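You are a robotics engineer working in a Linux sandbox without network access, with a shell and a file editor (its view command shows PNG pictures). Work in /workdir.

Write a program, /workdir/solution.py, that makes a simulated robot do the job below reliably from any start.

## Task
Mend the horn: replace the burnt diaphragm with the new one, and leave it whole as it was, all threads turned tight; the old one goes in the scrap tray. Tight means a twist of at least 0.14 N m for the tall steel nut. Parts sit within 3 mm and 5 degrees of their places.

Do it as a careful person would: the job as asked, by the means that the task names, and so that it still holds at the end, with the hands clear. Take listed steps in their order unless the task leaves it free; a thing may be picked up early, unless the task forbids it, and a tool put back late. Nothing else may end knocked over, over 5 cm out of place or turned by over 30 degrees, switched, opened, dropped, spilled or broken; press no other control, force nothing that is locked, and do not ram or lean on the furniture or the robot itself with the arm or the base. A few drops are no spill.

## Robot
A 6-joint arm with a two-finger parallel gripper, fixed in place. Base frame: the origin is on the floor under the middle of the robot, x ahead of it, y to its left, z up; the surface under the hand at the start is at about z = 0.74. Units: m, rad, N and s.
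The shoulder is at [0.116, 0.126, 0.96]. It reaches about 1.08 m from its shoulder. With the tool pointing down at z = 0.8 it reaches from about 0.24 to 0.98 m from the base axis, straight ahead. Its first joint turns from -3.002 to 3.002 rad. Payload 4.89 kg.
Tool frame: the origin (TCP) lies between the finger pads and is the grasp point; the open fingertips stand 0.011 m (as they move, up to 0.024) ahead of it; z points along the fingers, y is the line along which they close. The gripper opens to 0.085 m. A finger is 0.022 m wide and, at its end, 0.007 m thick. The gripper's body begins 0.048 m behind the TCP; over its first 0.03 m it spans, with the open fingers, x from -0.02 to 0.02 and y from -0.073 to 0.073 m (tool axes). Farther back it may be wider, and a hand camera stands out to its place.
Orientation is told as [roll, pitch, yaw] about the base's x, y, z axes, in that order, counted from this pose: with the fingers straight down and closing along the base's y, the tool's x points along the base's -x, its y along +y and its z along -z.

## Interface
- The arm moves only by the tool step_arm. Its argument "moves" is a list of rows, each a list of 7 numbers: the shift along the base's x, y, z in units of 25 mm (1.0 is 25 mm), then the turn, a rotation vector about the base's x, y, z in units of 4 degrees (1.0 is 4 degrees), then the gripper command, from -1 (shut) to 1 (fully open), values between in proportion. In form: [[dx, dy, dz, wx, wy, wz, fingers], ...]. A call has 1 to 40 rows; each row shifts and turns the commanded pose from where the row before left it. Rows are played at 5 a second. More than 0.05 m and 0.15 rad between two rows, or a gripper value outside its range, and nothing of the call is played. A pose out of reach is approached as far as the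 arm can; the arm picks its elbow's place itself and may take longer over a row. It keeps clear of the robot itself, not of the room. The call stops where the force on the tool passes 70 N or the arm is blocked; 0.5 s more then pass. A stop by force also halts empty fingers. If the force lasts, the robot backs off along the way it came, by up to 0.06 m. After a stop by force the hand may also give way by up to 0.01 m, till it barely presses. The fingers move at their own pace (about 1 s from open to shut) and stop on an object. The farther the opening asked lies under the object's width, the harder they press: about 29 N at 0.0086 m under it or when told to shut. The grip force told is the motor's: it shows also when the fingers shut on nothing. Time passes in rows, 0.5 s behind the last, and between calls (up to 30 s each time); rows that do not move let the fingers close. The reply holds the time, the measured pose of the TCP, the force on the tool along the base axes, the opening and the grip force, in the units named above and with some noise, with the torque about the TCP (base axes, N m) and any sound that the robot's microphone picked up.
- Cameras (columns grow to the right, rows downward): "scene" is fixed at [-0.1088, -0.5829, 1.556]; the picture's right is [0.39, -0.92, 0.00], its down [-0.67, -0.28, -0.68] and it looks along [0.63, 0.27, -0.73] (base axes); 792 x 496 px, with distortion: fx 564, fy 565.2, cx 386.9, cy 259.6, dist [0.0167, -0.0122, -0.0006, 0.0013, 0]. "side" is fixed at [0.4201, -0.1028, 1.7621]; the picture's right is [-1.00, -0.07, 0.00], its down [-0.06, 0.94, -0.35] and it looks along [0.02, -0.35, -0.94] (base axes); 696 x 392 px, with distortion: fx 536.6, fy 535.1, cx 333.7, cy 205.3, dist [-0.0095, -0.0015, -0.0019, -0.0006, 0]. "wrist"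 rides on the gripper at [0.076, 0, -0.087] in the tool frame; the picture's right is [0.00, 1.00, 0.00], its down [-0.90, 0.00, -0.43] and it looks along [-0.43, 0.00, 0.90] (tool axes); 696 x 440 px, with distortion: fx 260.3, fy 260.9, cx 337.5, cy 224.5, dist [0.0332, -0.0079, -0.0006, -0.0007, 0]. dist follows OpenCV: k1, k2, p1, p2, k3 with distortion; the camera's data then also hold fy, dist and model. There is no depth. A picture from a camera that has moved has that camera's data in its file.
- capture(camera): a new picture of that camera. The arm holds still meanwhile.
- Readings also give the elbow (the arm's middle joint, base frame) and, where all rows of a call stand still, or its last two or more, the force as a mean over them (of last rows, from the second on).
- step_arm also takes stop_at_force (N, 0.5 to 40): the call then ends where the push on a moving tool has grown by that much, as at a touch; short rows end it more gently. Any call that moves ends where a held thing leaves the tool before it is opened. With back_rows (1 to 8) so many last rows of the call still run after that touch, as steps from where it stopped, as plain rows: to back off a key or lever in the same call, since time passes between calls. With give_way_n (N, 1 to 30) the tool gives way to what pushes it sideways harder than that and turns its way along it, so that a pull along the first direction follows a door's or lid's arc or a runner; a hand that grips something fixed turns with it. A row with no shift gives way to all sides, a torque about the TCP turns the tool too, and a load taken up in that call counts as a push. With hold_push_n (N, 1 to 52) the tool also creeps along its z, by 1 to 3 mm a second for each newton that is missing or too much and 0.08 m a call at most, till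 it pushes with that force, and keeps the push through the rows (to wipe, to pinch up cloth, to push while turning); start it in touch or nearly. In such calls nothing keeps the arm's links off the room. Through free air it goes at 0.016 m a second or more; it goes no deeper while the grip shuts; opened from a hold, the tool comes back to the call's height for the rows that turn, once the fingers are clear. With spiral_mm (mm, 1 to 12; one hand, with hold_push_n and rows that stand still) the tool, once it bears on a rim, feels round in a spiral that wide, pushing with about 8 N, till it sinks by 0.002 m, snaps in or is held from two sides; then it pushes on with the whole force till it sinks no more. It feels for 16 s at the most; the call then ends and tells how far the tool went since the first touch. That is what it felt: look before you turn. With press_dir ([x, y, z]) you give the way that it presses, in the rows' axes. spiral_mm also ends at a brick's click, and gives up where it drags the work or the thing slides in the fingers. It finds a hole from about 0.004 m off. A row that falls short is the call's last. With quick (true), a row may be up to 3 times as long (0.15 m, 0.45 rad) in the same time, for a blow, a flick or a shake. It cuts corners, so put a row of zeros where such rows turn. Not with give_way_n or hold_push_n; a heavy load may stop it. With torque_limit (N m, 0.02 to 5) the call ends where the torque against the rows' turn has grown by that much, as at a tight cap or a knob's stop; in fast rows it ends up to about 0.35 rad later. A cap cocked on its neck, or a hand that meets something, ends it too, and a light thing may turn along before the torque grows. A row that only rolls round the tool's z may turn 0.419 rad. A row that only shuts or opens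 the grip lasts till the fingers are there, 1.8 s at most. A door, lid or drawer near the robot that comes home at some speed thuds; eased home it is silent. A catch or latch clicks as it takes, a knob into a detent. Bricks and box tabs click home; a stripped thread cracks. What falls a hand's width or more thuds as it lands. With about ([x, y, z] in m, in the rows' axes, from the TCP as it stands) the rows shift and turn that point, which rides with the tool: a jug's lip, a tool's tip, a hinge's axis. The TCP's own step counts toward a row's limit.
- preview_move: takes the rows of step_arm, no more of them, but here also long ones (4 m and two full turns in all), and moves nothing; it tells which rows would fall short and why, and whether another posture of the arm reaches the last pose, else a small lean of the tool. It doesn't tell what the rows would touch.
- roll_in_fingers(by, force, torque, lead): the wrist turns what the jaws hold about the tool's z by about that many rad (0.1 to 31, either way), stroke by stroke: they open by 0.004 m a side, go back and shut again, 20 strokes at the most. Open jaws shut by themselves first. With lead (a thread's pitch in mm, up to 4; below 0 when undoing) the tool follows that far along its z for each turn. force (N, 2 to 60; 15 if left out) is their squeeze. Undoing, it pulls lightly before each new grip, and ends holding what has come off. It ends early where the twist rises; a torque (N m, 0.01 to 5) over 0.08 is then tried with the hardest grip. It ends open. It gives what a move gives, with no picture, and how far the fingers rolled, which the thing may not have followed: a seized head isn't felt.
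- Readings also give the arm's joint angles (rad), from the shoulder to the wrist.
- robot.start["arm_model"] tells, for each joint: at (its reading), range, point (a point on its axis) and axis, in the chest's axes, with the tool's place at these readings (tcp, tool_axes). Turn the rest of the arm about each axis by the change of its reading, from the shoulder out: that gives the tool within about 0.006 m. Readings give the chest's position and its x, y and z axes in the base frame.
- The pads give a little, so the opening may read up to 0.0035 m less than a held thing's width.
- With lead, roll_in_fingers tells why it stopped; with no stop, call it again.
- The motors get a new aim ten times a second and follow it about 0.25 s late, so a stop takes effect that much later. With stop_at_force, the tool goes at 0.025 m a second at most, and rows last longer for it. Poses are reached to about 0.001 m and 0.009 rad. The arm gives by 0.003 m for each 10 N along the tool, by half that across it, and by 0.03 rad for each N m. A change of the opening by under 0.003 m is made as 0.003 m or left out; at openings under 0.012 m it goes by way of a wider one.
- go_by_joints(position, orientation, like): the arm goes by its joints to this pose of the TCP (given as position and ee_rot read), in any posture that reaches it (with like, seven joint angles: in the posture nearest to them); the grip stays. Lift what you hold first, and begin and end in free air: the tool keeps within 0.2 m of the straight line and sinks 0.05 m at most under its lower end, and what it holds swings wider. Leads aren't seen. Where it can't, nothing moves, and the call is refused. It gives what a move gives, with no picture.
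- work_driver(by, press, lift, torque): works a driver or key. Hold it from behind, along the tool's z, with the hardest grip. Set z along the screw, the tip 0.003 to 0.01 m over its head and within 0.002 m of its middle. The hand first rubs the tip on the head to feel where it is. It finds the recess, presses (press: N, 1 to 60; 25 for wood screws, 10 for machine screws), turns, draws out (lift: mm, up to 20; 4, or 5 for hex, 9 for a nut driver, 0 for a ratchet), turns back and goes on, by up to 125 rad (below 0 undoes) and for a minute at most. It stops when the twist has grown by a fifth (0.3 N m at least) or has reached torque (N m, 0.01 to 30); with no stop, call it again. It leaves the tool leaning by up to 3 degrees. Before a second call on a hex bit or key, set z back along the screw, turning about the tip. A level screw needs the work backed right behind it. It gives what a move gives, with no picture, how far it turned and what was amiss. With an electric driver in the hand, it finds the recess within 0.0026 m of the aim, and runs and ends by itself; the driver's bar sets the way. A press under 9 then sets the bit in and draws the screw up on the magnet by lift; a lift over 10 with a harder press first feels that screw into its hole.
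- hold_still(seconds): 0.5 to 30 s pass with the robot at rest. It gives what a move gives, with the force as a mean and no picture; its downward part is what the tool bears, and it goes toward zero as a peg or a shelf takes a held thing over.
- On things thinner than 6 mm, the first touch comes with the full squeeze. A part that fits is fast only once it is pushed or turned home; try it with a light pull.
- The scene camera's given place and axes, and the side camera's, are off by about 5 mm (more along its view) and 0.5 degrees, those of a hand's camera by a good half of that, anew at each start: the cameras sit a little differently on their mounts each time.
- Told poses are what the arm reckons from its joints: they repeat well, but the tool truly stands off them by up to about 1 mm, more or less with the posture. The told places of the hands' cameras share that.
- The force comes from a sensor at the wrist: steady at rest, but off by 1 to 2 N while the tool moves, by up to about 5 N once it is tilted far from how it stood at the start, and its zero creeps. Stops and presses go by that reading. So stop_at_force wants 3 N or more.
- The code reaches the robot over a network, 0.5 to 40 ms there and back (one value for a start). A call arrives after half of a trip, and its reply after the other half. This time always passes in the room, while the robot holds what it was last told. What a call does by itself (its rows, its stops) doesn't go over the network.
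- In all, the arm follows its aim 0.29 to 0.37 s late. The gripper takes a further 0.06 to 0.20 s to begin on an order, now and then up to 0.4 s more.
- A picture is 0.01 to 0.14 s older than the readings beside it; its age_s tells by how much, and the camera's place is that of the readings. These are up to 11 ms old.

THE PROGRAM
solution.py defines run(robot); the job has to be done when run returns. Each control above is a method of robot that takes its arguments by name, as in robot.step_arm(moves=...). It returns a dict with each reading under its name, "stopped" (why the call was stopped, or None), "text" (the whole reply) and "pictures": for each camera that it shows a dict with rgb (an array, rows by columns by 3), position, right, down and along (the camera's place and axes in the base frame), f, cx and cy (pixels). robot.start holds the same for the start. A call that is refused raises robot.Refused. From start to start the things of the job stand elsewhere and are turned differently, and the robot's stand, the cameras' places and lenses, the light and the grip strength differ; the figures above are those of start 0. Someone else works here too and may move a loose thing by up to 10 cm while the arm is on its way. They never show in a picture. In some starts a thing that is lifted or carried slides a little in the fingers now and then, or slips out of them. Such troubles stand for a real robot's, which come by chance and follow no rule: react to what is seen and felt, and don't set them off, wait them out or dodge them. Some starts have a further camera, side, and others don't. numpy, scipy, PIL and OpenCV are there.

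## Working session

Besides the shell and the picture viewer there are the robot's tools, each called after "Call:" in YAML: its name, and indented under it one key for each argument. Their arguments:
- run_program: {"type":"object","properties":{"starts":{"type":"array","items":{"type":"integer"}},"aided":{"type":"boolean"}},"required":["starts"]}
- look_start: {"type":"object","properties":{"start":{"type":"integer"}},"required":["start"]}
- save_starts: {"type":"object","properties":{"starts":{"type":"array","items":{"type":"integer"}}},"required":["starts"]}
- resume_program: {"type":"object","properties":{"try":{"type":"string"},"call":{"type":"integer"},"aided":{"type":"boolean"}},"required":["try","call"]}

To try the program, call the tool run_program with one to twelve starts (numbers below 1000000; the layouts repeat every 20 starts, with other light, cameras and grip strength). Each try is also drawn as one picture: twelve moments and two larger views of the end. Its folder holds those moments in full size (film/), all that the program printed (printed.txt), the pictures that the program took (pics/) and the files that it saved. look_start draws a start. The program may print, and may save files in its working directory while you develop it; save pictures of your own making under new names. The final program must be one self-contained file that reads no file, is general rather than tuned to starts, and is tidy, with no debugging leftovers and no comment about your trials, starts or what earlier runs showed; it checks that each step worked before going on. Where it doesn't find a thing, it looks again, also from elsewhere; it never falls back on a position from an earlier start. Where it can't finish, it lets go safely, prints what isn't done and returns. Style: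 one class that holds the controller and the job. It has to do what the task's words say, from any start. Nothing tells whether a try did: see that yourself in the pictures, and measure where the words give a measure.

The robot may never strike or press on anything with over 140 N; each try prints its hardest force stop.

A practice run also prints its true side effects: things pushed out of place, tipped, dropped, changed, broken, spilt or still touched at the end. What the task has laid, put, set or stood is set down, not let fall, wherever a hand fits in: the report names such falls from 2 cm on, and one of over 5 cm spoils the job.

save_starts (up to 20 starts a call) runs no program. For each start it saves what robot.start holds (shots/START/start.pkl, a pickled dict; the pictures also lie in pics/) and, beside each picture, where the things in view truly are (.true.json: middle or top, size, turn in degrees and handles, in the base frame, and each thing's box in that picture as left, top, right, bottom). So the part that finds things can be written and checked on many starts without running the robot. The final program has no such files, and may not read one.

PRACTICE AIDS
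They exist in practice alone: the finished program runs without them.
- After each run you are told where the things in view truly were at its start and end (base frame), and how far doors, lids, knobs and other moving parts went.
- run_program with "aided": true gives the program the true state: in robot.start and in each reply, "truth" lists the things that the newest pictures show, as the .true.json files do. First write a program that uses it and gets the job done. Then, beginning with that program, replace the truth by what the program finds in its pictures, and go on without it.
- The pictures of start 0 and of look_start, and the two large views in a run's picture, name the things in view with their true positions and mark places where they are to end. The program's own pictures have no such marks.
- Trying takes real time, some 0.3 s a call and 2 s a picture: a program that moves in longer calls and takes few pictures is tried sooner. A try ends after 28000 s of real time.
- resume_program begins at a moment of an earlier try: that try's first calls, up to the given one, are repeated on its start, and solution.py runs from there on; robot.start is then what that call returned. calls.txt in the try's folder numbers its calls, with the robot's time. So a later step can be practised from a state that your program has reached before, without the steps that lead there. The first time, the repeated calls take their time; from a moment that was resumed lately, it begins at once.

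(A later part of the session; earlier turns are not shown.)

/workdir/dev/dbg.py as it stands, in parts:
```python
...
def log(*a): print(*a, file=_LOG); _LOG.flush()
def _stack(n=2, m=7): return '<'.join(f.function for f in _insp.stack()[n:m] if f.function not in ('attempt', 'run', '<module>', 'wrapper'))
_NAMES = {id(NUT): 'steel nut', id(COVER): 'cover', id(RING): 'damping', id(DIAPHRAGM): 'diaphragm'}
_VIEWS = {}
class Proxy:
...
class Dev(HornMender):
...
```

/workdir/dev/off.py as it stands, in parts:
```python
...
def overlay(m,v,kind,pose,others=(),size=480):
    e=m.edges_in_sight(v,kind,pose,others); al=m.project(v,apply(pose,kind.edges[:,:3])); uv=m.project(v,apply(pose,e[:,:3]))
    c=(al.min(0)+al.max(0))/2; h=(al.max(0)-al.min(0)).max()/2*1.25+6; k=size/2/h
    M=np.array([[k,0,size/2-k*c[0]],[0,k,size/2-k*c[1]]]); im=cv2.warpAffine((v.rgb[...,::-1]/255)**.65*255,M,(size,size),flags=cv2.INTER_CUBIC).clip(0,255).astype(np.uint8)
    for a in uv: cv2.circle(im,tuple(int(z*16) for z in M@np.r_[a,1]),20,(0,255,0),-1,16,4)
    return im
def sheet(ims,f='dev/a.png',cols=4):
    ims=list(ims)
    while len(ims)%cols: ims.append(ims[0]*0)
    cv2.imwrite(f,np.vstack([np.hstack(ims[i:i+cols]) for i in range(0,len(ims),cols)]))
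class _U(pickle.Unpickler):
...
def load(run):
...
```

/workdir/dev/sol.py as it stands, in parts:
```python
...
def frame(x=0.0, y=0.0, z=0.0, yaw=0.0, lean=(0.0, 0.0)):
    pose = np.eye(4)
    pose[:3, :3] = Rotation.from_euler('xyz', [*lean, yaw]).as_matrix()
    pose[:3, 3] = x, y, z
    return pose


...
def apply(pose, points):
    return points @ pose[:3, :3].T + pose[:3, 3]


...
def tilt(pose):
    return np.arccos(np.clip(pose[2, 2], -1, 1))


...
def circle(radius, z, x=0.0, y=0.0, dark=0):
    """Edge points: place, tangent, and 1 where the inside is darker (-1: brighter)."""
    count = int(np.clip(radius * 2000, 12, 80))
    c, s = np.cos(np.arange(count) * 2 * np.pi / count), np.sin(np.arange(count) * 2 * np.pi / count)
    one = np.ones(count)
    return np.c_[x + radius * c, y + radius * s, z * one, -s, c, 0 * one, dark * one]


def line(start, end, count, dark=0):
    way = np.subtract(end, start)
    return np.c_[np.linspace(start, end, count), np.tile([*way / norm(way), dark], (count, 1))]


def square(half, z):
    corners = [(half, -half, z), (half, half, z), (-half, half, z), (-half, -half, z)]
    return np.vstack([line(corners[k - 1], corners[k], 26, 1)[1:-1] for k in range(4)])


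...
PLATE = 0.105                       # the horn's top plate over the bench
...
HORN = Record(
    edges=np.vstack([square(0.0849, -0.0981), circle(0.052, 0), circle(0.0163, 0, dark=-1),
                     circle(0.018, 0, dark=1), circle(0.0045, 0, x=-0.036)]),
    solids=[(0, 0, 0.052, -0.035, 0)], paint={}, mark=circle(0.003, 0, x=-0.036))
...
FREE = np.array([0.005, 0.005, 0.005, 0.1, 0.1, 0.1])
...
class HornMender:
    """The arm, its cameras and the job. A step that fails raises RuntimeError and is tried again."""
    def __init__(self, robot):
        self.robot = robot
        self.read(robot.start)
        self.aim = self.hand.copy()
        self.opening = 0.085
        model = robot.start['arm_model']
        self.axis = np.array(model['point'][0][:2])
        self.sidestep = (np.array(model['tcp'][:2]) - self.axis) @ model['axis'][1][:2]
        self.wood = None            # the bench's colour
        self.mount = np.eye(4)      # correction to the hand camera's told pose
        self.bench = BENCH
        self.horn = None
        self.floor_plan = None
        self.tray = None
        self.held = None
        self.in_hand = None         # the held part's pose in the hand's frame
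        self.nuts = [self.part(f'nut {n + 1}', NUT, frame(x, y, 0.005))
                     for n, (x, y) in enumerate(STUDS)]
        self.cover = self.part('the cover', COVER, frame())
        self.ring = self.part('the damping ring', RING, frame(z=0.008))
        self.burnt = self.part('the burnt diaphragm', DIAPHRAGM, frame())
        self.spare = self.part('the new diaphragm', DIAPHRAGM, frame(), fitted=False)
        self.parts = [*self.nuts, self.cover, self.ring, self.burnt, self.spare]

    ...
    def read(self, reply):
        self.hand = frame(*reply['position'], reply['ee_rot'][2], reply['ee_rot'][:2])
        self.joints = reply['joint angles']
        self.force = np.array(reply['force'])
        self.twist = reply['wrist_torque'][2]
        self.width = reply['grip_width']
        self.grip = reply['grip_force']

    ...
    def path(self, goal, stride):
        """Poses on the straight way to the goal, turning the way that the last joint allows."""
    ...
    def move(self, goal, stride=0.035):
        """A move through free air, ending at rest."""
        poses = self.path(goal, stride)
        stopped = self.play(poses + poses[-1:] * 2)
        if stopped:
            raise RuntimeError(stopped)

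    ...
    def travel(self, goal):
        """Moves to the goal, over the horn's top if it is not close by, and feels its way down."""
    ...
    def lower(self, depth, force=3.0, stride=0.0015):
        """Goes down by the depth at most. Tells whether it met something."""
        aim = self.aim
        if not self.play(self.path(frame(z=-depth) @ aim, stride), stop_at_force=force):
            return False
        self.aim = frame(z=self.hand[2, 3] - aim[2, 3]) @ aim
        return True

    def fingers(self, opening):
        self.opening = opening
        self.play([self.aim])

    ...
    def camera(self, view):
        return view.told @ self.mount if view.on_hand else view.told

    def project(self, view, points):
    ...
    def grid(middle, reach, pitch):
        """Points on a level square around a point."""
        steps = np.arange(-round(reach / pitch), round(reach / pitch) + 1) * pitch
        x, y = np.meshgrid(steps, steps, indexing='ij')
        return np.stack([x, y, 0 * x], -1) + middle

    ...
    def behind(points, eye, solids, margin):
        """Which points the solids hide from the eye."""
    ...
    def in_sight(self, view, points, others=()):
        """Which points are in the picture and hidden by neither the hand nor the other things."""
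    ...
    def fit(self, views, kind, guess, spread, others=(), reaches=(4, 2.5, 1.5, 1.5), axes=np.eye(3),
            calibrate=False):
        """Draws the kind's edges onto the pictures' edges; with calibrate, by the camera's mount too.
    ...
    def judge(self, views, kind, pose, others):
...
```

```bash
cd /workdir && for s in 13 8 4; do echo "== $s"; python - $s <<'EOF'
import re,sys
for l in open(f'/workdir/runs/018_start{sys.argv[1]}/log.txt'):
    if l.startswith('=====') and 'screw' in l: print(l.strip())
    if 'CAPTURE' in l and 400<int(l.split()[0])<590:
        n=re.findall(r'tallnut (\[[^\]]*\]) y\S+ t(\d+)',l); n=[x for x in n if float(x[0].split(',')[2][:-1])<0.80]
        print('      ',l.split()[0],l.split()[1],l.split()[3],n, 'NOTRUTH' if len(l.split())<6 else '')
EOF
done | cut -c1-200 | head -90
```

```text
== 13
       403 678.4 inspect<inspect<feel_in<put_on [('[0.424, 0.201, 0.756]', '0'), ('[0.414, 0.255, 0.756]', '0'), ('[0.434, 0.145, 0.756]', '0')] 
       408 683.7 inspect<inspect<feel_in<put_on [('[0.424, 0.201, 0.756]', '0'), ('[0.414, 0.255, 0.756]', '0'), ('[0.434, 0.145, 0.756]', '0')] 
       412 687.8 inspect<inspect<feel_in<put_on [('[0.424, 0.201, 0.756]', '0'), ('[0.414, 0.255, 0.756]', '0'), ('[0.434, 0.145, 0.756]', '0')] 
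       416 691.9 inspect<inspect<feel_in<put_on [('[0.424, 0.201, 0.756]', '0'), ('[0.414, 0.255, 0.756]', '0'), ('[0.434, 0.145, 0.756]', '0')] 
       420 696.1 inspect<inspect<feel_in<put_on [('[0.424, 0.201, 0.756]', '0'), ('[0.414, 0.255, 0.756]', '0'), ('[0.434, 0.145, 0.756]', '0')] 
       426 702.8 inspect<inspect<feel_in<put_on [('[0.424, 0.201, 0.756]', '0'), ('[0.414, 0.255, 0.756]', '0'), ('[0.434, 0.145, 0.756]', '0')] 
       433 710.6 inspect<inspect<feel_in<put_on [('[0.424, 0.201, 0.756]', '0'), ('[0.414, 0.255, 0.756]', '0'), ('[0.434, 0.145, 0.756]', '0')] 
       440 718.6 inspect<inspect<feel_in<put_on [('[0.424, 0.201, 0.756]', '0'), ('[0.414, 0.255, 0.756]', '0'), ('[0.434, 0.145, 0.756]', '0')] 
       449 739.5 put_on<logged [('[0.424, 0.201, 0.756]', '0'), ('[0.414, 0.255, 0.756]', '0'), ('[0.434, 0.145, 0.756]', '0')] 
===== screw_on ['nut 1']
       454 750.6 approach<pick<screw_on<logged [('[0.424, 0.201, 0.756]', '0'), ('[0.414, 0.255, 0.756]', '0'), ('[0.434, 0.145, 0.756]', '0')] 
       460 758.7 inspect<inspect<take_up<pick [('[0.423, 0.201, 0.777]', '0'), ('[0.414, 0.255, 0.756]', '0'), ('[0.434, 0.145, 0.756]', '0')] 
       463 763.3 check_horn<bring_to_seat<start_thread<screw_on [('[0.414, 0.255, 0.756]', '0'), ('[0.434, 0.145, 0.756]', '0')] 
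       466 766.7 inspect<inspect<bring_to_seat<start_thread [('[0.414, 0.255, 0.756]', '0'), ('[0.434, 0.145, 0.756]', '0')] 
===== screw_on ['nut 2']
       519 881.6 approach<pick<screw_on<logged [('[0.414, 0.255, 0.756]', '0'), ('[0.434, 0.145, 0.756]', '0')] 
       525 889.7 inspect<inspect<take_up<pick [('[0.414, 0.256, 0.777]', '1'), ('[0.434, 0.145, 0.756]', '0')] 
       528 894.3 check_horn<bring_to_seat<start_thread<screw_on [('[0.434, 0.145, 0.756]', '0')] 
       531 898.1 inspect<inspect<bring_to_seat<start_thread [('[0.434, 0.145, 0.756]', '0')] 
===== screw_on ['nut 3']
       587 1012.4 approach<pick<screw_on<logged [('[0.474, 0.108, 0.749]', '90')] 
== 8
       405 699.4 inspect<inspect<take_up<pick [('[0.423, 0.15, 0.756]', '0'), ('[0.414, 0.205, 0.756]', '0'), ('[0.424, 0.27, 0.756]', '0')] 
       408 704.3 check_horn<bring_to_seat<put_on<logged [('[0.423, 0.15, 0.756]', '0'), ('[0.414, 0.205, 0.756]', '0'), ('[0.424, 0.27, 0.756]', '0')] 
       411 707.5 inspect<inspect<bring_to_seat<put_on [('[0.423, 0.15, 0.756]', '0'), ('[0.414, 0.205, 0.756]', '0'), ('[0.424, 0.27, 0.756]', '0')] 
       417 716.6 put_on<logged [('[0.423, 0.15, 0.756]', '0'), ('[0.414, 0.205, 0.756]', '0'), ('[0.424, 0.27, 0.756]', '0')] 
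===== screw_on ['nut 1']
       422 727.8 approach<pick<screw_on<logged [('[0.423, 0.15, 0.756]', '0'), ('[0.414, 0.205, 0.756]', '0'), ('[0.424, 0.27, 0.756]', '0')] 
       428 735.8 inspect<inspect<take_up<pick [('[0.423, 0.151, 0.777]', '0'), ('[0.414, 0.205, 0.756]', '0'), ('[0.424, 0.27, 0.756]', '0')] 
       431 740.3 check_horn<bring_to_seat<start_thread<screw_on [('[0.414, 0.205, 0.756]', '0'), ('[0.424, 0.27, 0.756]', '0')] 
       434 743.7 inspect<inspect<bring_to_seat<start_thread [('[0.414, 0.205, 0.756]', '0'), ('[0.424, 0.27, 0.756]', '0')] 
===== screw_on ['nut 2']
       488 860.2 approach<pick<screw_on<logged [('[0.414, 0.205, 0.756]', '0'), ('[0.424, 0.27, 0.756]', '0')] 
       494 868.2 inspect<inspect<take_up<pick [('[0.414, 0.206, 0.776]', '1'), ('[0.424, 0.27, 0.756]', '0')] 
       497 872.7 check_horn<bring_to_seat<start_thread<screw_on [('[0.424, 0.27, 0.756]', '0')] 
       500 876.5 inspect<inspect<bring_to_seat<start_thread [('[0.424, 0.27, 0.756]', '0')] 
===== screw_on ['nut 3']
       553 990.7 approach<pick<screw_on<logged [('[0.382, 0.243, 0.749]', '90')] 
       557 996.4 two_views<search<approach<pick [('[0.382, 0.243, 0.749]', '90')] 
       559 997.9 two_views<search<approach<pick [('[0.382, 0.243, 0.749]', '90')] 
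       562 1003.6 two_views<locate<search<approach [('[0.382, 0.243, 0.749]', '90')] 
       566 1007.3 two_views<locate<search<approach [('[0.382, 0.243, 0.749]', '90')] 
       570 1011.5 two_views<search<approach<pick [('[0.382, 0.243, 0.749]', '90')] 
       572 1013.2 two_views<search<approach<pick [('[0.382, 0.243, 0.749]', '90')] 
       575 1018.0 two_views<locate<search<approach [('[0.382, 0.243, 0.749]', '90')] 
       579 1021.5 two_views<locate<search<approach [('[0.382, 0.243, 0.749]', '90')] 
       583 1025.6 two_views<search<approach<pick [('[0.382, 0.243, 0.749]', '90')] 
       585 1027.1 two_views<search<approach<pick [('[0.382, 0.243, 0.749]', '90')] 
       588 1032.1 two_views<locate<search<approach [('[0.382, 0.243, 0.749]', '90')] 
== 4
===== screw_on ['nut 1']
===== screw_on ['nut 2']
       457 817.6 approach<pick<screw_on<logged [] NOTRUTH
       463 825.6 inspect<inspect<take_up<pick [] NOTRUTH
       466 830.3 check_horn<bring_to_seat<start_thread<screw_on [] NOTRUTH
       469 834.1 inspect<inspect<bring_to_seat<start_thread [] NOTRUTH
===== screw_on ['nut 3']
       527 959.0 approach<pick<screw_on<logged [] NOTRUTH
       531 964.7 two_views<search<approach<pick [] NOTRUTH
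       533 966.2 two_views<search<approach<pick [] NOTRUTH
       536 971.8 two_views<locate<search<approach [] NOTRUTH
       540 975.5 two_views<locate<search<approach [] NOTRUTH
       544 979.9 two_views<search<approach<pick [] NOTRUTH
       546 981.3 two_views<search<approach<pick [] NOTRUTH
       549 991.4 two_views<locate<search<approach [] NOTRUTH
       553 1000.7 two_views<locate<search<approach [] NOTRUTH
       558 1011.7 approach<pick<screw_on<logged [] NOTRUTH
       562 1017.4 two_views<search<approach<pick [] NOTRUTH
       564 1018.9 two_views<search<approach<pick [] NOTRUTH
       567 1028.7 two_views<locate<search<approach [] NOTRUTH
       571 1037.9 two_views<locate<search<approach [] NOTRUTH
       576 1049.1 approach<pick<screw_on<logged [] NOTRUTH
       580 1054.8 two_views<search<approach<pick [] NOTRUTH
       582 1056.5 two_views<search<approach<pick [] NOTRUTH
       585 1066.7 two_views<locate<search<approach [] NOTRUTH
       589 1076.5 two_views<locate<search<approach [] NOTRUTH
```

```bash
cd /workdir && cat > dev/t6.py <<'EOF'
import sys; sys.path.insert(0,'dev')
from off import *
ims=[]
for run,ns,c in [('018_start13',[587,591,593,519],None),('018_start8',[553,557,559,488],None),('018_start4',[603,549,544,527],[0.474,0.265,0.756]),('018_start6',[592,600,566,561],None)]:
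    m,fits,view,state,views=load(run)
    for n in ns:
        state(n); v=view(n)
        T=[t for t in v.truth if 'steel nut' in t['name'] and t['centre'][2]<0.8]
        p=np.array(c if c else T[0]['centre'])
        uv=m.project(v,p[None])[0]; d=norm(p-m.camera(v)[:3,3]); h=0.04/d*260; k=150/h
        M=np.array([[k,0,150-k*uv[0]],[0,k,150-k*uv[1]]]); im=cv2.warpAffine(v.rgb[...,::-1],M,(300,300),flags=cv2.INTER_CUBIC).clip(0,255).astype(np.uint8)
        cv2.putText(im,f'{run[4:]} {n} d={d:.2f}',(4,14),0,0.45,(0,0,255)); ims.append(im)
sheet(ims)
EOF
python dev/t6.py
```

```text
(no output)
```

View /workdir/dev/a.png

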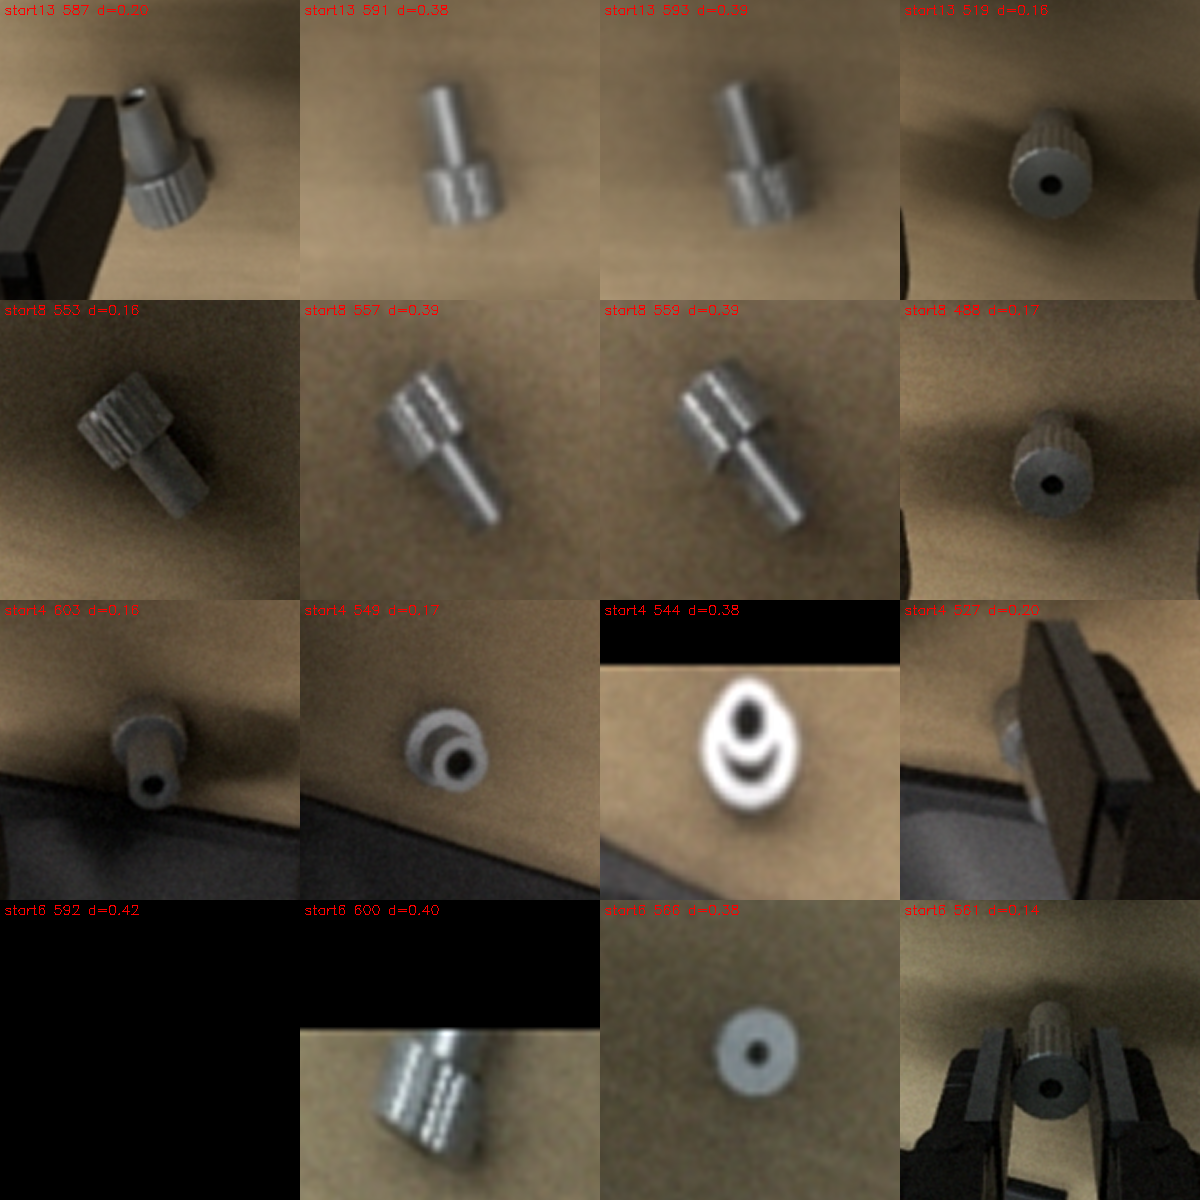

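```bash
cd /workdir && cat > dev/t7.py <<'EOF'
import sys; sys.path.insert(0,'dev')
from off import *
ims=[]
for run in ['018_start13','018_start8','018_start6']:
    m,fits,view,state,views=load(run)
    for name,cond in [('new dia',lambda t,d:d>0.3),('new dia',lambda t,d:d<0.19 and t['centre'][2]<0.775),('burnt',lambda t,d:d>0.25 and t['centre'][2]<0.76),('burnt',lambda t,d:d<0.19 and t['centre'][2]>0.84),('cover',lambda t,d:d>0.25 and t['centre'][2]<0.77)]:
      for n in views:
        T=[t for t in views[n]['truth'] if name in t['name'] and 'centre' in t]
        if not T: continue
        p=np.array(T[0]['centre']); d=norm(p-views[n]['picture']['position'])
        if not cond(T[0],d): continue
        v=view(n)
        if not m.in_sight(v,p+np.array([[.04,0,0],[-.04,0,0],[0,0,0]])).all(): continue
        uv=m.project(v,p[None])[0]; h=0.06/d*260; k=125/h
        M=np.array([[k,0,125-k*uv[0]],[0,k,125-k*uv[1]]]); im=cv2.warpAffine(v.rgb[...,::-1],M,(250,250),flags=cv2.INTER_CUBIC).clip(0,255).astype(np.uint8)
        cv2.putText(im,f'{run[4:]} {n} d={d:.2f}',(4,14),0,0.45,(0,0,255)); ims.append(im); break
      else: ims.append(np.zeros((250,250,3),np.uint8))
sheet(ims,cols=5)
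am=m.robot.start['arm_model']; print(am)
EOF
python dev/t7.py; grep -h "take_up<" runs/018_start{7,10,12,14,16}/log.txt | grep -v CAPT | grep "^[0-9]* [0-9.]* take_up" | sed 's/.*F \[\([^]]*\)\].*/\1/' | awk -F, '{printf "%s ", $3}'
```

```text
{'at': [-0.87511, -0.27314, 0.0, 2.02371, 1.74987, 1.57341, -0.87493], 'range': [[-2.96706, 2.96706], [-1.65806, 1.95477], [0.0, 0.0], [0.03491, 2.86234], [-1.15192, 4.76475], [-2.96706, 2.96706], [-3.05433, 3.05433]], 'point': [[0.06, 0.0, 0.0], [0.1659, 0.0884, 0.0], [0.1659, 0.0884, 0.0], [-0.0081, 0.0925, 0.4092], [0.2391, -0.2036, 0.3392], [0.3366, -0.1222, 0.3392], [0.4004, -0.1991, 0.2391]], 'axis': [[0.0, 0.0, 1.0], [0.7677, 0.6409, 0.0], [0.0, 0.0, 0.0], [0.7677, 0.6409, 0.0], [-0.7677, -0.6409, 0.0], [-0.6409, 0.7677, 0.0007], [-0.0025, -0.0012, -1.0]], 'slides': [False, False, False, False, False, False, False], 'tcp': [0.4001, -0.1992, 0.0971], 'tool_axes': [[-1.0, 0.0002, 0.0025], [0.0002, 1.0, -0.0012], [-0.0025, -0.0012, -1.0]]}
 -0.2  -0.7  -0.6  -1.5  0.6  -0.3  -0.3  -0.8  -1.8  -0.6  -1.1  -0.9  -1.0  -0.3  -0.2  -1.3  -0.2  -0.3  0.0  0.3  -1.2  -0.1  0.1  0.4  -0.5  -0.4  -0.4  -1.1  0.3  -0.1  0.1  -0.5  -1.5  -0.8  -0.4  -0.7  -0.7  -0.5  -0.6  -1.5  0.2  -0.4  -0.4  0.1  -1.3  -0.4  -0.4  -0.4  -1.0  -0.9  -0.9  -2.2  -1.2  -0.6  -0.8  -0.8  -2.3  -1.0  -0.8  -0.9 
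```

View /workdir/dev/a.png

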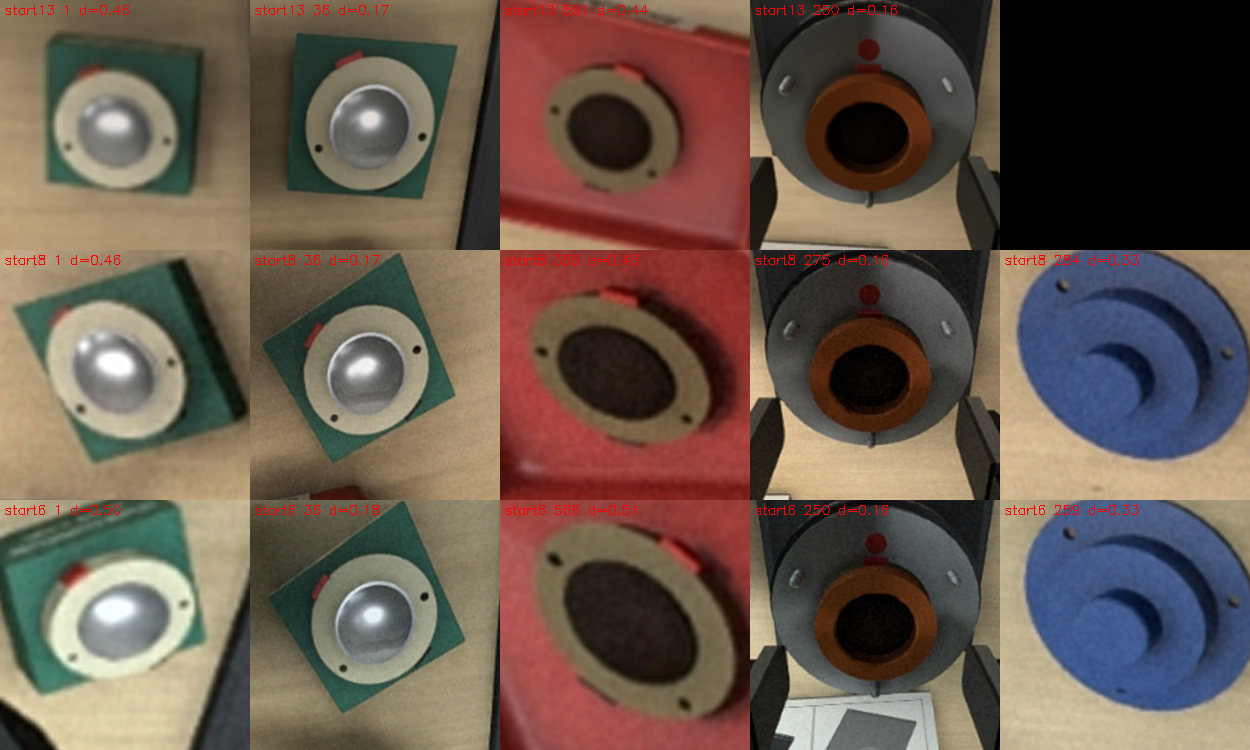

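```bash
cd /workdir && cat > dev/t8.py <<'EOF'
import sys; sys.path.insert(0,'dev')
from off import *
from scipy.optimize import minimize
def nutkind(rh,zh,rs,top=0.033):
    return Record(edges=np.vstack([circle(rh,top),circle(rh,zh),circle(rs,0)]),solids=[(0,0,rs,0,zh+.001),(0,0,rh,zh,top)],paint={},sides=[(rs,0,zh),(rh,zh,top)])
def eis(self, view, kind, pose, others=()):
    eye = apply(inv(pose), self.camera(view)[:3, 3]); edges=[kind.edges]
    for radius,foot,top in getattr(kind,'sides',()):
        off=np.hypot(*eye[:2]); count=int(800*(top-foot)*off/norm(eye))
        for angle in np.arctan2(eye[1],eye[0])+np.arccos(min(radius/off,1))*np.array([-1,1]):
            x,y=radius*np.cos(angle),radius*np.sin(angle)
            edges.append(line((x,y,foot),(x,y,top),count+2)[1:-1])
    edges=np.vstack(edges)
    edges = edges[~self.behind(edges[:, :3], eye, kind.solids, -0.00015)]
    return edges[self.in_sight(view, apply(pose, edges[:, :3]), others)]
HornMender.edges_in_sight=eis
ims=[];data=[]
for run,ns,c in [('018_start13',[587,591,593],None),('018_start8',[553,557,559],None),('018_start4',[603,549,553,567,571],[0.474,0.265,0.756])]:
    m,fits,view,state,views=load(run); state(ns[0]); V=[view(n) for n in ns]
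    T=[t for t in V[0].truth if 'steel nut' in t['name'] and t['centre'][2]<0.8][0]; print(T)
    K=nutkind(.0097,.019,.0058); best=None
    for a in np.arange(0,6.28,.2):
        p=frame(*T['centre'],a,(0,np.radians(T['tilt'])))@frame(z=-0.0165); s=m.judge(V,K,p,()).shape
        if best is None or s>best[0]: best=(s,p)
    f=m.fit(V,K,best[1],FREE); print(f.shape,apply(f.pose,np.array([0,0,.0165]))*1000,np.degrees(tilt(f.pose)))
    data.append((m,V,f.pose))
    for v in V[:4]: ims.append(overlay(m,v,K,f.pose,size=300))
sheet(ims)
for rh in (.0092,.0095,.0098,.0101):
  print('rh',rh,[[round(float(m.fit(V,nutkind(rh,zh,.0058),p,FREE,reaches=(2,1.5)).shape),2) for m,V,p in data] for zh in (.017,.018,.019,.020,.021)])
for rs in (.005,.0053,.0056,.0059,.0062,.0065):
  print('rs',rs,[[round(float(m.fit(V,nutkind(.0097,.019,rs,top),p,FREE,reaches=(2,1.5)).shape),2) for m,V,p in data] for top in (.032,.033,.034)])
EOF
python dev/t8.py
```

```text
{'name': 'tall steel nut', 'centre': [0.474, 0.108, 0.749], 'size': [0.02, 0.02, 0.033], 'yaw': 104.0, 'tilt': 90, 'foot_top_z': [0.736, 0.762]}
0.4503428217240992 [474.93 108.73 748.45] 86.18062587401207
{'name': 'tall steel nut', 'centre': [0.382, 0.243, 0.749], 'size': [0.02, 0.02, 0.033], 'yaw': 148.0, 'tilt': 90, 'foot_top_z': [0.736, 0.762]}
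0.5366571976990067 [382.47 243.12 749.83] 87.74537332391908
{'name': 'tall steel nut', 'centre': [0.474, 0.265, 0.756], 'size': [0.02, 0.02, 0.033], 'yaw': -7.0, 'tilt': 180, 'foot_top_z': [0.74, 0.773]}
0.6050818859503104 [474.34 264.37 755.77] 178.9025512494712
rh 0.0092 [[0.43, 0.46, 0.61], [0.46, 0.49, 0.61], [0.46, 0.51, 0.61], [0.45, 0.51, 0.61], [0.43, 0.46, 0.61]]
rh 0.0095 [[0.41, 0.46, 0.6], [0.45, 0.5, 0.6], [0.46, 0.53, 0.6], [0.45, 0.53, 0.61], [0.43, 0.47, 0.62]]
rh 0.0098 [[0.41, 0.47, 0.58], [0.44, 0.51, 0.58], [0.45, 0.54, 0.58], [0.45, 0.54, 0.59], [0.43, 0.48, 0.6]]
rh 0.0101 [[0.41, 0.48, 0.55], [0.44, 0.51, 0.57], [0.45, 0.54, 0.58], [0.44, 0.53, 0.58], [0.43, 0.47, 0.58]]
rs 0.005 [[0.47, 0.49, 0.57], [0.47, 0.49, 0.57], [0.45, 0.5, 0.57]]
rs 0.0053 [[0.47, 0.51, 0.57], [0.47, 0.5, 0.56], [0.45, 0.52, 0.55]]
rs 0.0056 [[0.46, 0.51, 0.6], [0.46, 0.53, 0.6], [0.45, 0.53, 0.59]]
rs 0.0059 [[0.46, 0.51, 0.61], [0.45, 0.54, 0.6], [0.44, 0.54, 0.6]]
rs 0.0062 [[0.45, 0.51, 0.59], [0.44, 0.53, 0.59], [0.43, 0.53, 0.59]]
rs 0.0065 [[0.43, 0.49, 0.6], [0.43, 0.52, 0.6], [0.41, 0.52, 0.59]]
```

View /workdir/dev/a.png

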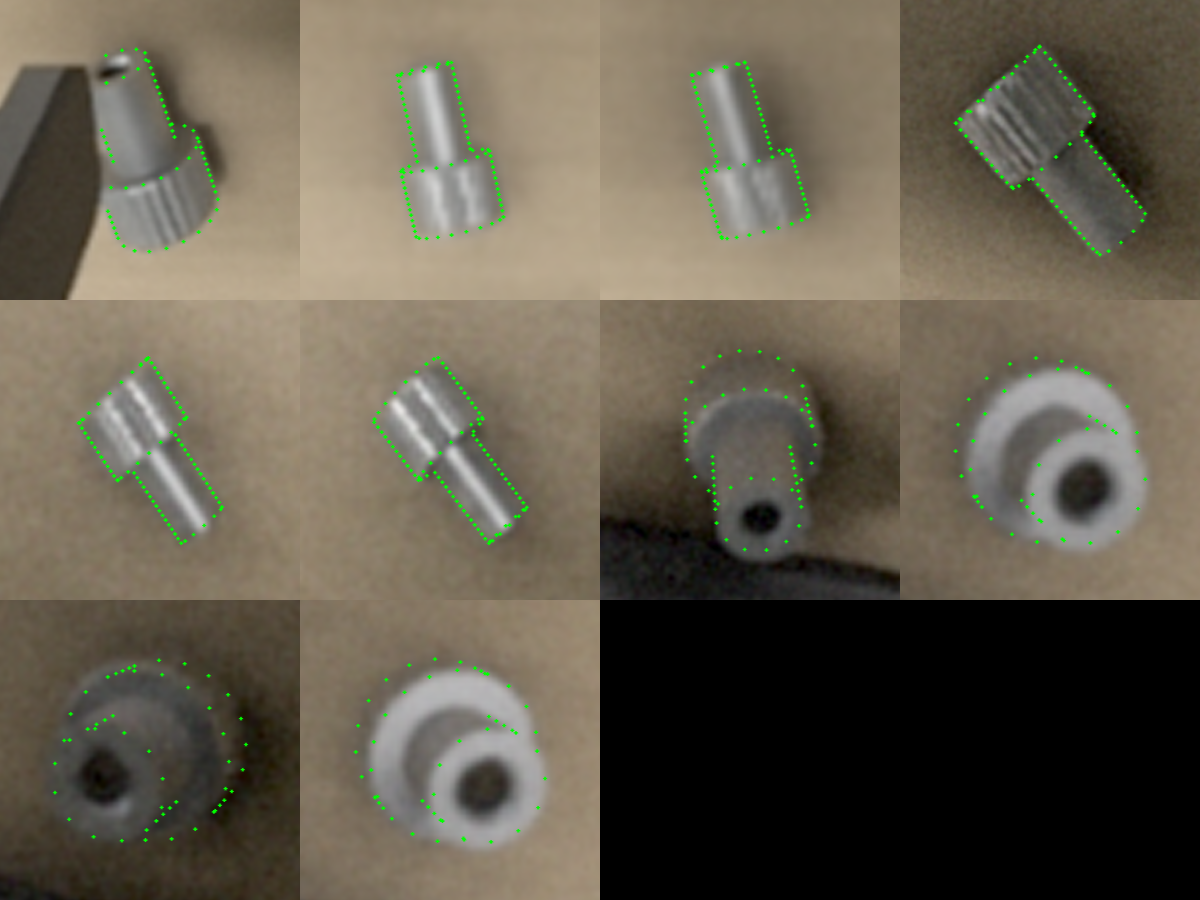

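```bash
cd /workdir && cat > dev/t9.py <<'EOF'
import sys; sys.path.insert(0,'dev')
from off import *
ims=[]
m,fits,view,state,views=load('018_start13')
state(300); H=m.horn; best=[]
for n in views:
    v=view(n) ; e=apply(inv(H),m.camera(v)[:3,3]); ang=np.degrees(np.arctan2(np.hypot(*e[:2]),e[2]+.05))
    if m.in_sight(v,apply(H,np.array([[0,0,-.05],[-.08,.08,-.1],[-.08,-.08,-.1],[0,0,0]]))).all(): best.append((ang,n,norm(e)))
best.sort(reverse=True); print(best[:8])
def draw(v,H):
    pts=np.vstack([square(.085,-.098),square(.085,-.105),square(.08,-.098),square(.02,-.035),circle(.052,-.035),circle(.052,0)]+[line((.08*a,.08*b,-.098),(.02*a,.02*b,-.035),12) for a in(-1,1) for b in (-1,1)])
    uv=m.project(v,apply(H,pts[:,:3])); c=(uv.min(0)+uv.max(0))/2; h=(uv.max(0)-uv.min(0)).max()/2*1.2; k=300/h
    M=np.array([[k,0,300-k*c[0]],[0,k,300-k*c[1]]]); im=cv2.warpAffine((v.rgb[...,::-1]/255)**.45*255,M,(600,600),flags=cv2.INTER_CUBIC).clip(0,255).astype(np.uint8)
    for a in uv: cv2.circle(im,tuple(int(z*16) for z in M@np.r_[a,1]),14,(0,255,0),-1,16,4)
    return im
for _,n,_ in best[:1]: ims.append(draw(view(n),H))
v=m.view(m.robot.start['pictures']['scene'],'scene'); f=m.fit([v],HORN,H,FREE*(1,1,0,0,0,1),reaches=(8,6,4,2)); ims.append(draw(v,f.pose))
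sheet(ims,cols=2)
EOF
python dev/t9.py
```

```text
[(np.float64(42.81412502765245), 236, np.float64(0.3009456779461323)), (np.float64(41.46569345559486), 682, np.float64(0.4064921116326881)), (np.float64(41.38602394684054), 665, np.float64(0.40563186604339196)), (np.float64(34.715490538153375), 591, np.float64(0.3633839930867278)), (np.float64(34.71051309191598), 608, np.float64(0.3628828360973248)), (np.float64(34.66583926256911), 625, np.float64(0.36335821708223315)), (np.float64(34.65106279668296), 642, np.float64(0.36305020568969404)), (np.float64(34.153001692949275), 663, np.float64(0.36074242498585385))]
```

View /workdir/dev/a.png

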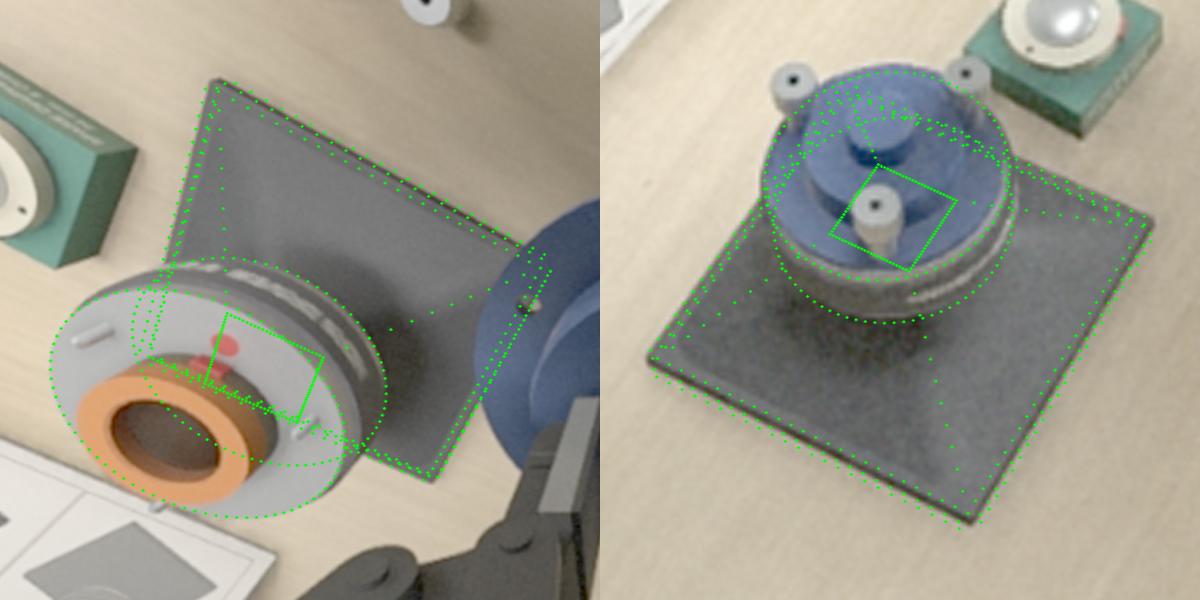

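```bash
cd /workdir && cp dev/sol.py dev/sol_v2.py && cat > dev/mkres.py <<'EOF'
# mkres.py RUN CALL extra.py : solution.py that goes on from the state saved at the end of a step
import sys,base64,zlib; sys.path.insert(0,'dev')
from off import *
from off import _U
run,call=sys.argv[1],int(sys.argv[2])
fits,states,views=_U(open(f'runs/{run}/fits.pkl','rb')).load()
print([k for k,_ in states]); st=[s for k,s in states if k<=call][-1]
d={k:st[k] for k in ('aim','opening','axis','sidestep','wood','mount','bench','horn','tray')}
d['floor']=(st['floor_plan'].points[0],np.packbits(st['floor_plan'].free),len(st['floor_plan'].free))
d['parts']=[(p.pose,p.fitted,p.lost) for p in st['parts']]
blob=base64.b64encode(zlib.compress(pickle.dumps(d))).decode()
src=open('dev/sol.py').read()+open('dev/dbg.py').read()+f'''
import base64, zlib
def restore(robot):
    st = pickle.loads(zlib.decompress(base64.b64decode({blob!r})))
    robot.start.setdefault('arm_model', dict(point=[[0, 0, 0]], tcp=[0, 0, 0], axis=[0, [0, 0, 0]])); robot.start.setdefault('pictures', {{}})
    d = Dev(Proxy(robot)); d.robot.n = {call}; d.fits = []; d.states = []
    for k in ('aim','opening','axis','sidestep','wood','mount','bench','horn','tray'): setattr(d, k, st[k])
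    p0, bits, n = st['floor']; d.floor_plan = Record(points=d.grid(p0 + (0.45, 0.45, 0), 0.45, 0.005).reshape(-1, 3), free=np.unpackbits(bits)[:n].astype(bool))
    for p, (pose, fitted, lost) in zip(d.parts, st['parts']): p.pose, p.fitted, p.lost = pose, fitted, lost
    return d
def run(robot):
    d = restore(robot)
    try: experiment(d)
    except Exception: traceback.print_exc(); log(traceback.format_exc())
    pickle.dump((d.fits, d.states, _VIEWS), open('fits.pkl', 'wb'))
'''+open(sys.argv[3]).read()
open('solution.py','w').write(src)
EOF
cat > dev/e1.py <<'EOF'
def experiment(d):
    d.fingers(0.012)
    for az, rs in ((np.pi/2+0.0, (0.082, 0.074, 0.066, 0.058, 0.05, 0.042)), (np.pi*0.75, (0.11, 0.095, 0.08, 0.065))):
        first = True
        for r in rs:
            p = 0.7
            # camera up: the hand leans toward its +x, which points outward
            R = d.horn @ frame(yaw=az) @ frame(x=r, z=-PLATE + 0.012, lean=(0, p))
            goal = R @ frame(x=-0.011, z=0.024)          # the lower corner of the fingertips at that point
            out = frame(z=0.02) @ goal @ frame(z=0.03)
            if first: d.travel(out @ frame(z=0.03)); first = False
            d.move(frame(z=0.022) @ goal, 0.01)
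            hit = d.lower(0.036)
            c = apply(inv(d.horn) @ d.hand, np.array([0.011, 0, -0.024]))
            print(round(az, 2), r, hit, (c + (0, 0, PLATE)) * 1000, d.force)
            d.move(frame(z=0.022) @ goal, 0.01)
        d.move(d.aim @ frame(z=0.08), 0.02)
EOF
python dev/mkres.py 018_start13 222 dev/e1.py; tail -3 runs/018_start13/calls.txt; sed -n '222,224p' runs/018_start13/calls.txt | cut -c1-150
```

```text
[27, 40, 43, 102, 162, 222, 245, 268, 291, 317, 343, 449, 514, 581, 686, 687]
685 1165.2 s step_arm
686 1165.3 s capture
687 1168.8 s step_arm
222 412.4 s capture
223 414.7 s step_arm
224 417.0 s step_arm
```

```bash
cd /workdir && python - <<'EOF'
s=open('dev/e1.py').read()
s=s.replace("p = 0.7","p = -0.65").replace("frame(x=r, z=-PLATE + 0.012, lean=(0, p))","frame(x=r, z=-PLATE + 0.012, yaw=np.pi, lean=(0, p))").replace("frame(x=-0.011, z=0.024)","frame(x=0.011, z=0.024)").replace("np.array([0.011, 0, -0.024])","np.array([-0.011, 0, -0.024])")
s=s.replace("(0.082, 0.074, 0.066, 0.058, 0.05, 0.042)","(0.095, 0.088, 0.081, 0.074, 0.067, 0.06)").replace("(0.11, 0.095, 0.08, 0.065)","(0.115, 0.1, 0.085, 0.07)")
open('dev/e1.py','w').write(s)
EOF
python dev/mkres.py 018_start13 222 dev/e1.py
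```

```text
[27, 40, 43, 102, 162, 222, 245, 268, 291, 317, 343, 449, 514, 581, 686, 687]
```

Call:
resume_program:
  try: "018_start13"
  call: 222
  aided: true

```text
start 13: the program ran to its end; ended at 514 s after 39 calls; force stops 0; side effects: none; picture: runs/019_start13/film.png
truly, at the start (base frame, m): new diaphragm middle [0.582, 0.112, 0.773], turned -71.0 degrees; blue rear cover middle [0.584, 0.26, 0.864], turned -90.0 degrees; tall steel nut middle [0.626, 0.26, 0.866], turned -90.0 degrees; tall steel nut middle [0.563, 0.296, 0.866], turned -90.0 degrees; tall steel nut middle [0.563, 0.224, 0.866], turned -90.0 degrees; scrap tray top [0.554, -0.061, 0.744], turned -103.0 degrees; horn body middle [0.584, 0.26, 0.799], turned -90.0 degrees; green spares carton middle [0.582, 0.112, 0.752], turned -96.0 degrees
truly, at the end (base frame, m): new diaphragm middle [0.582, 0.112, 0.773], turned -71.0 degrees; blue rear cover middle [0.585, 0.26, 0.864], turned -90.0 degrees; tall steel nut middle [0.424, 0.201, 0.756], turned -135.0 degrees; tall steel nut middle [0.414, 0.255, 0.756], turned -127.0 degrees; tall steel nut middle [0.434, 0.145, 0.756], turned -142.0 degrees; scrap tray top [0.554, -0.061, 0.744], turned -103.0 degrees; horn body middle [0.584, 0.26, 0.799], turned -90.0 degrees; green spares carton middle [0.582, 0.112, 0.752], turned -96.0 degrees; scrap tray middle [0.554, -0.061, 0.751], turned -103.0 degrees
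1.57 0.095 True [-0.04 95.14  0.35] [ 1.  -0.6  1. ]
1.57 0.088 True [ 0.36 88.44  5.35] [ 0.7 -0.5  0.9]
1.57 0.081 True [-0.45 81.15  8.05] [ 1.1 -0.4  1.6]
1.57 0.074 True [-0.06 74.34  9.95] [ 1.  -0.2  1.1]
1.57 0.067 True [ 0.23 67.14 13.75] [ 0.9 -0.6  0.9]
1.57 0.06 True [ 0.32 60.34 17.25] [ 0.9 -0.2  1.3]
2.36 0.115 True [-81.37  81.3    6.04] [-0.8 -0.4  0.8]
2.36 0.1 True [-70.89  70.88   8.04] [ 0.2 -1.1  1.5]
2.36 0.085 True [-59.89  60.58  13.84] [-0.4 -1.   1.3]
2.36 0.07 True [-49.71  49.26  19.74] [-0.5 -0.8  1.3]
```

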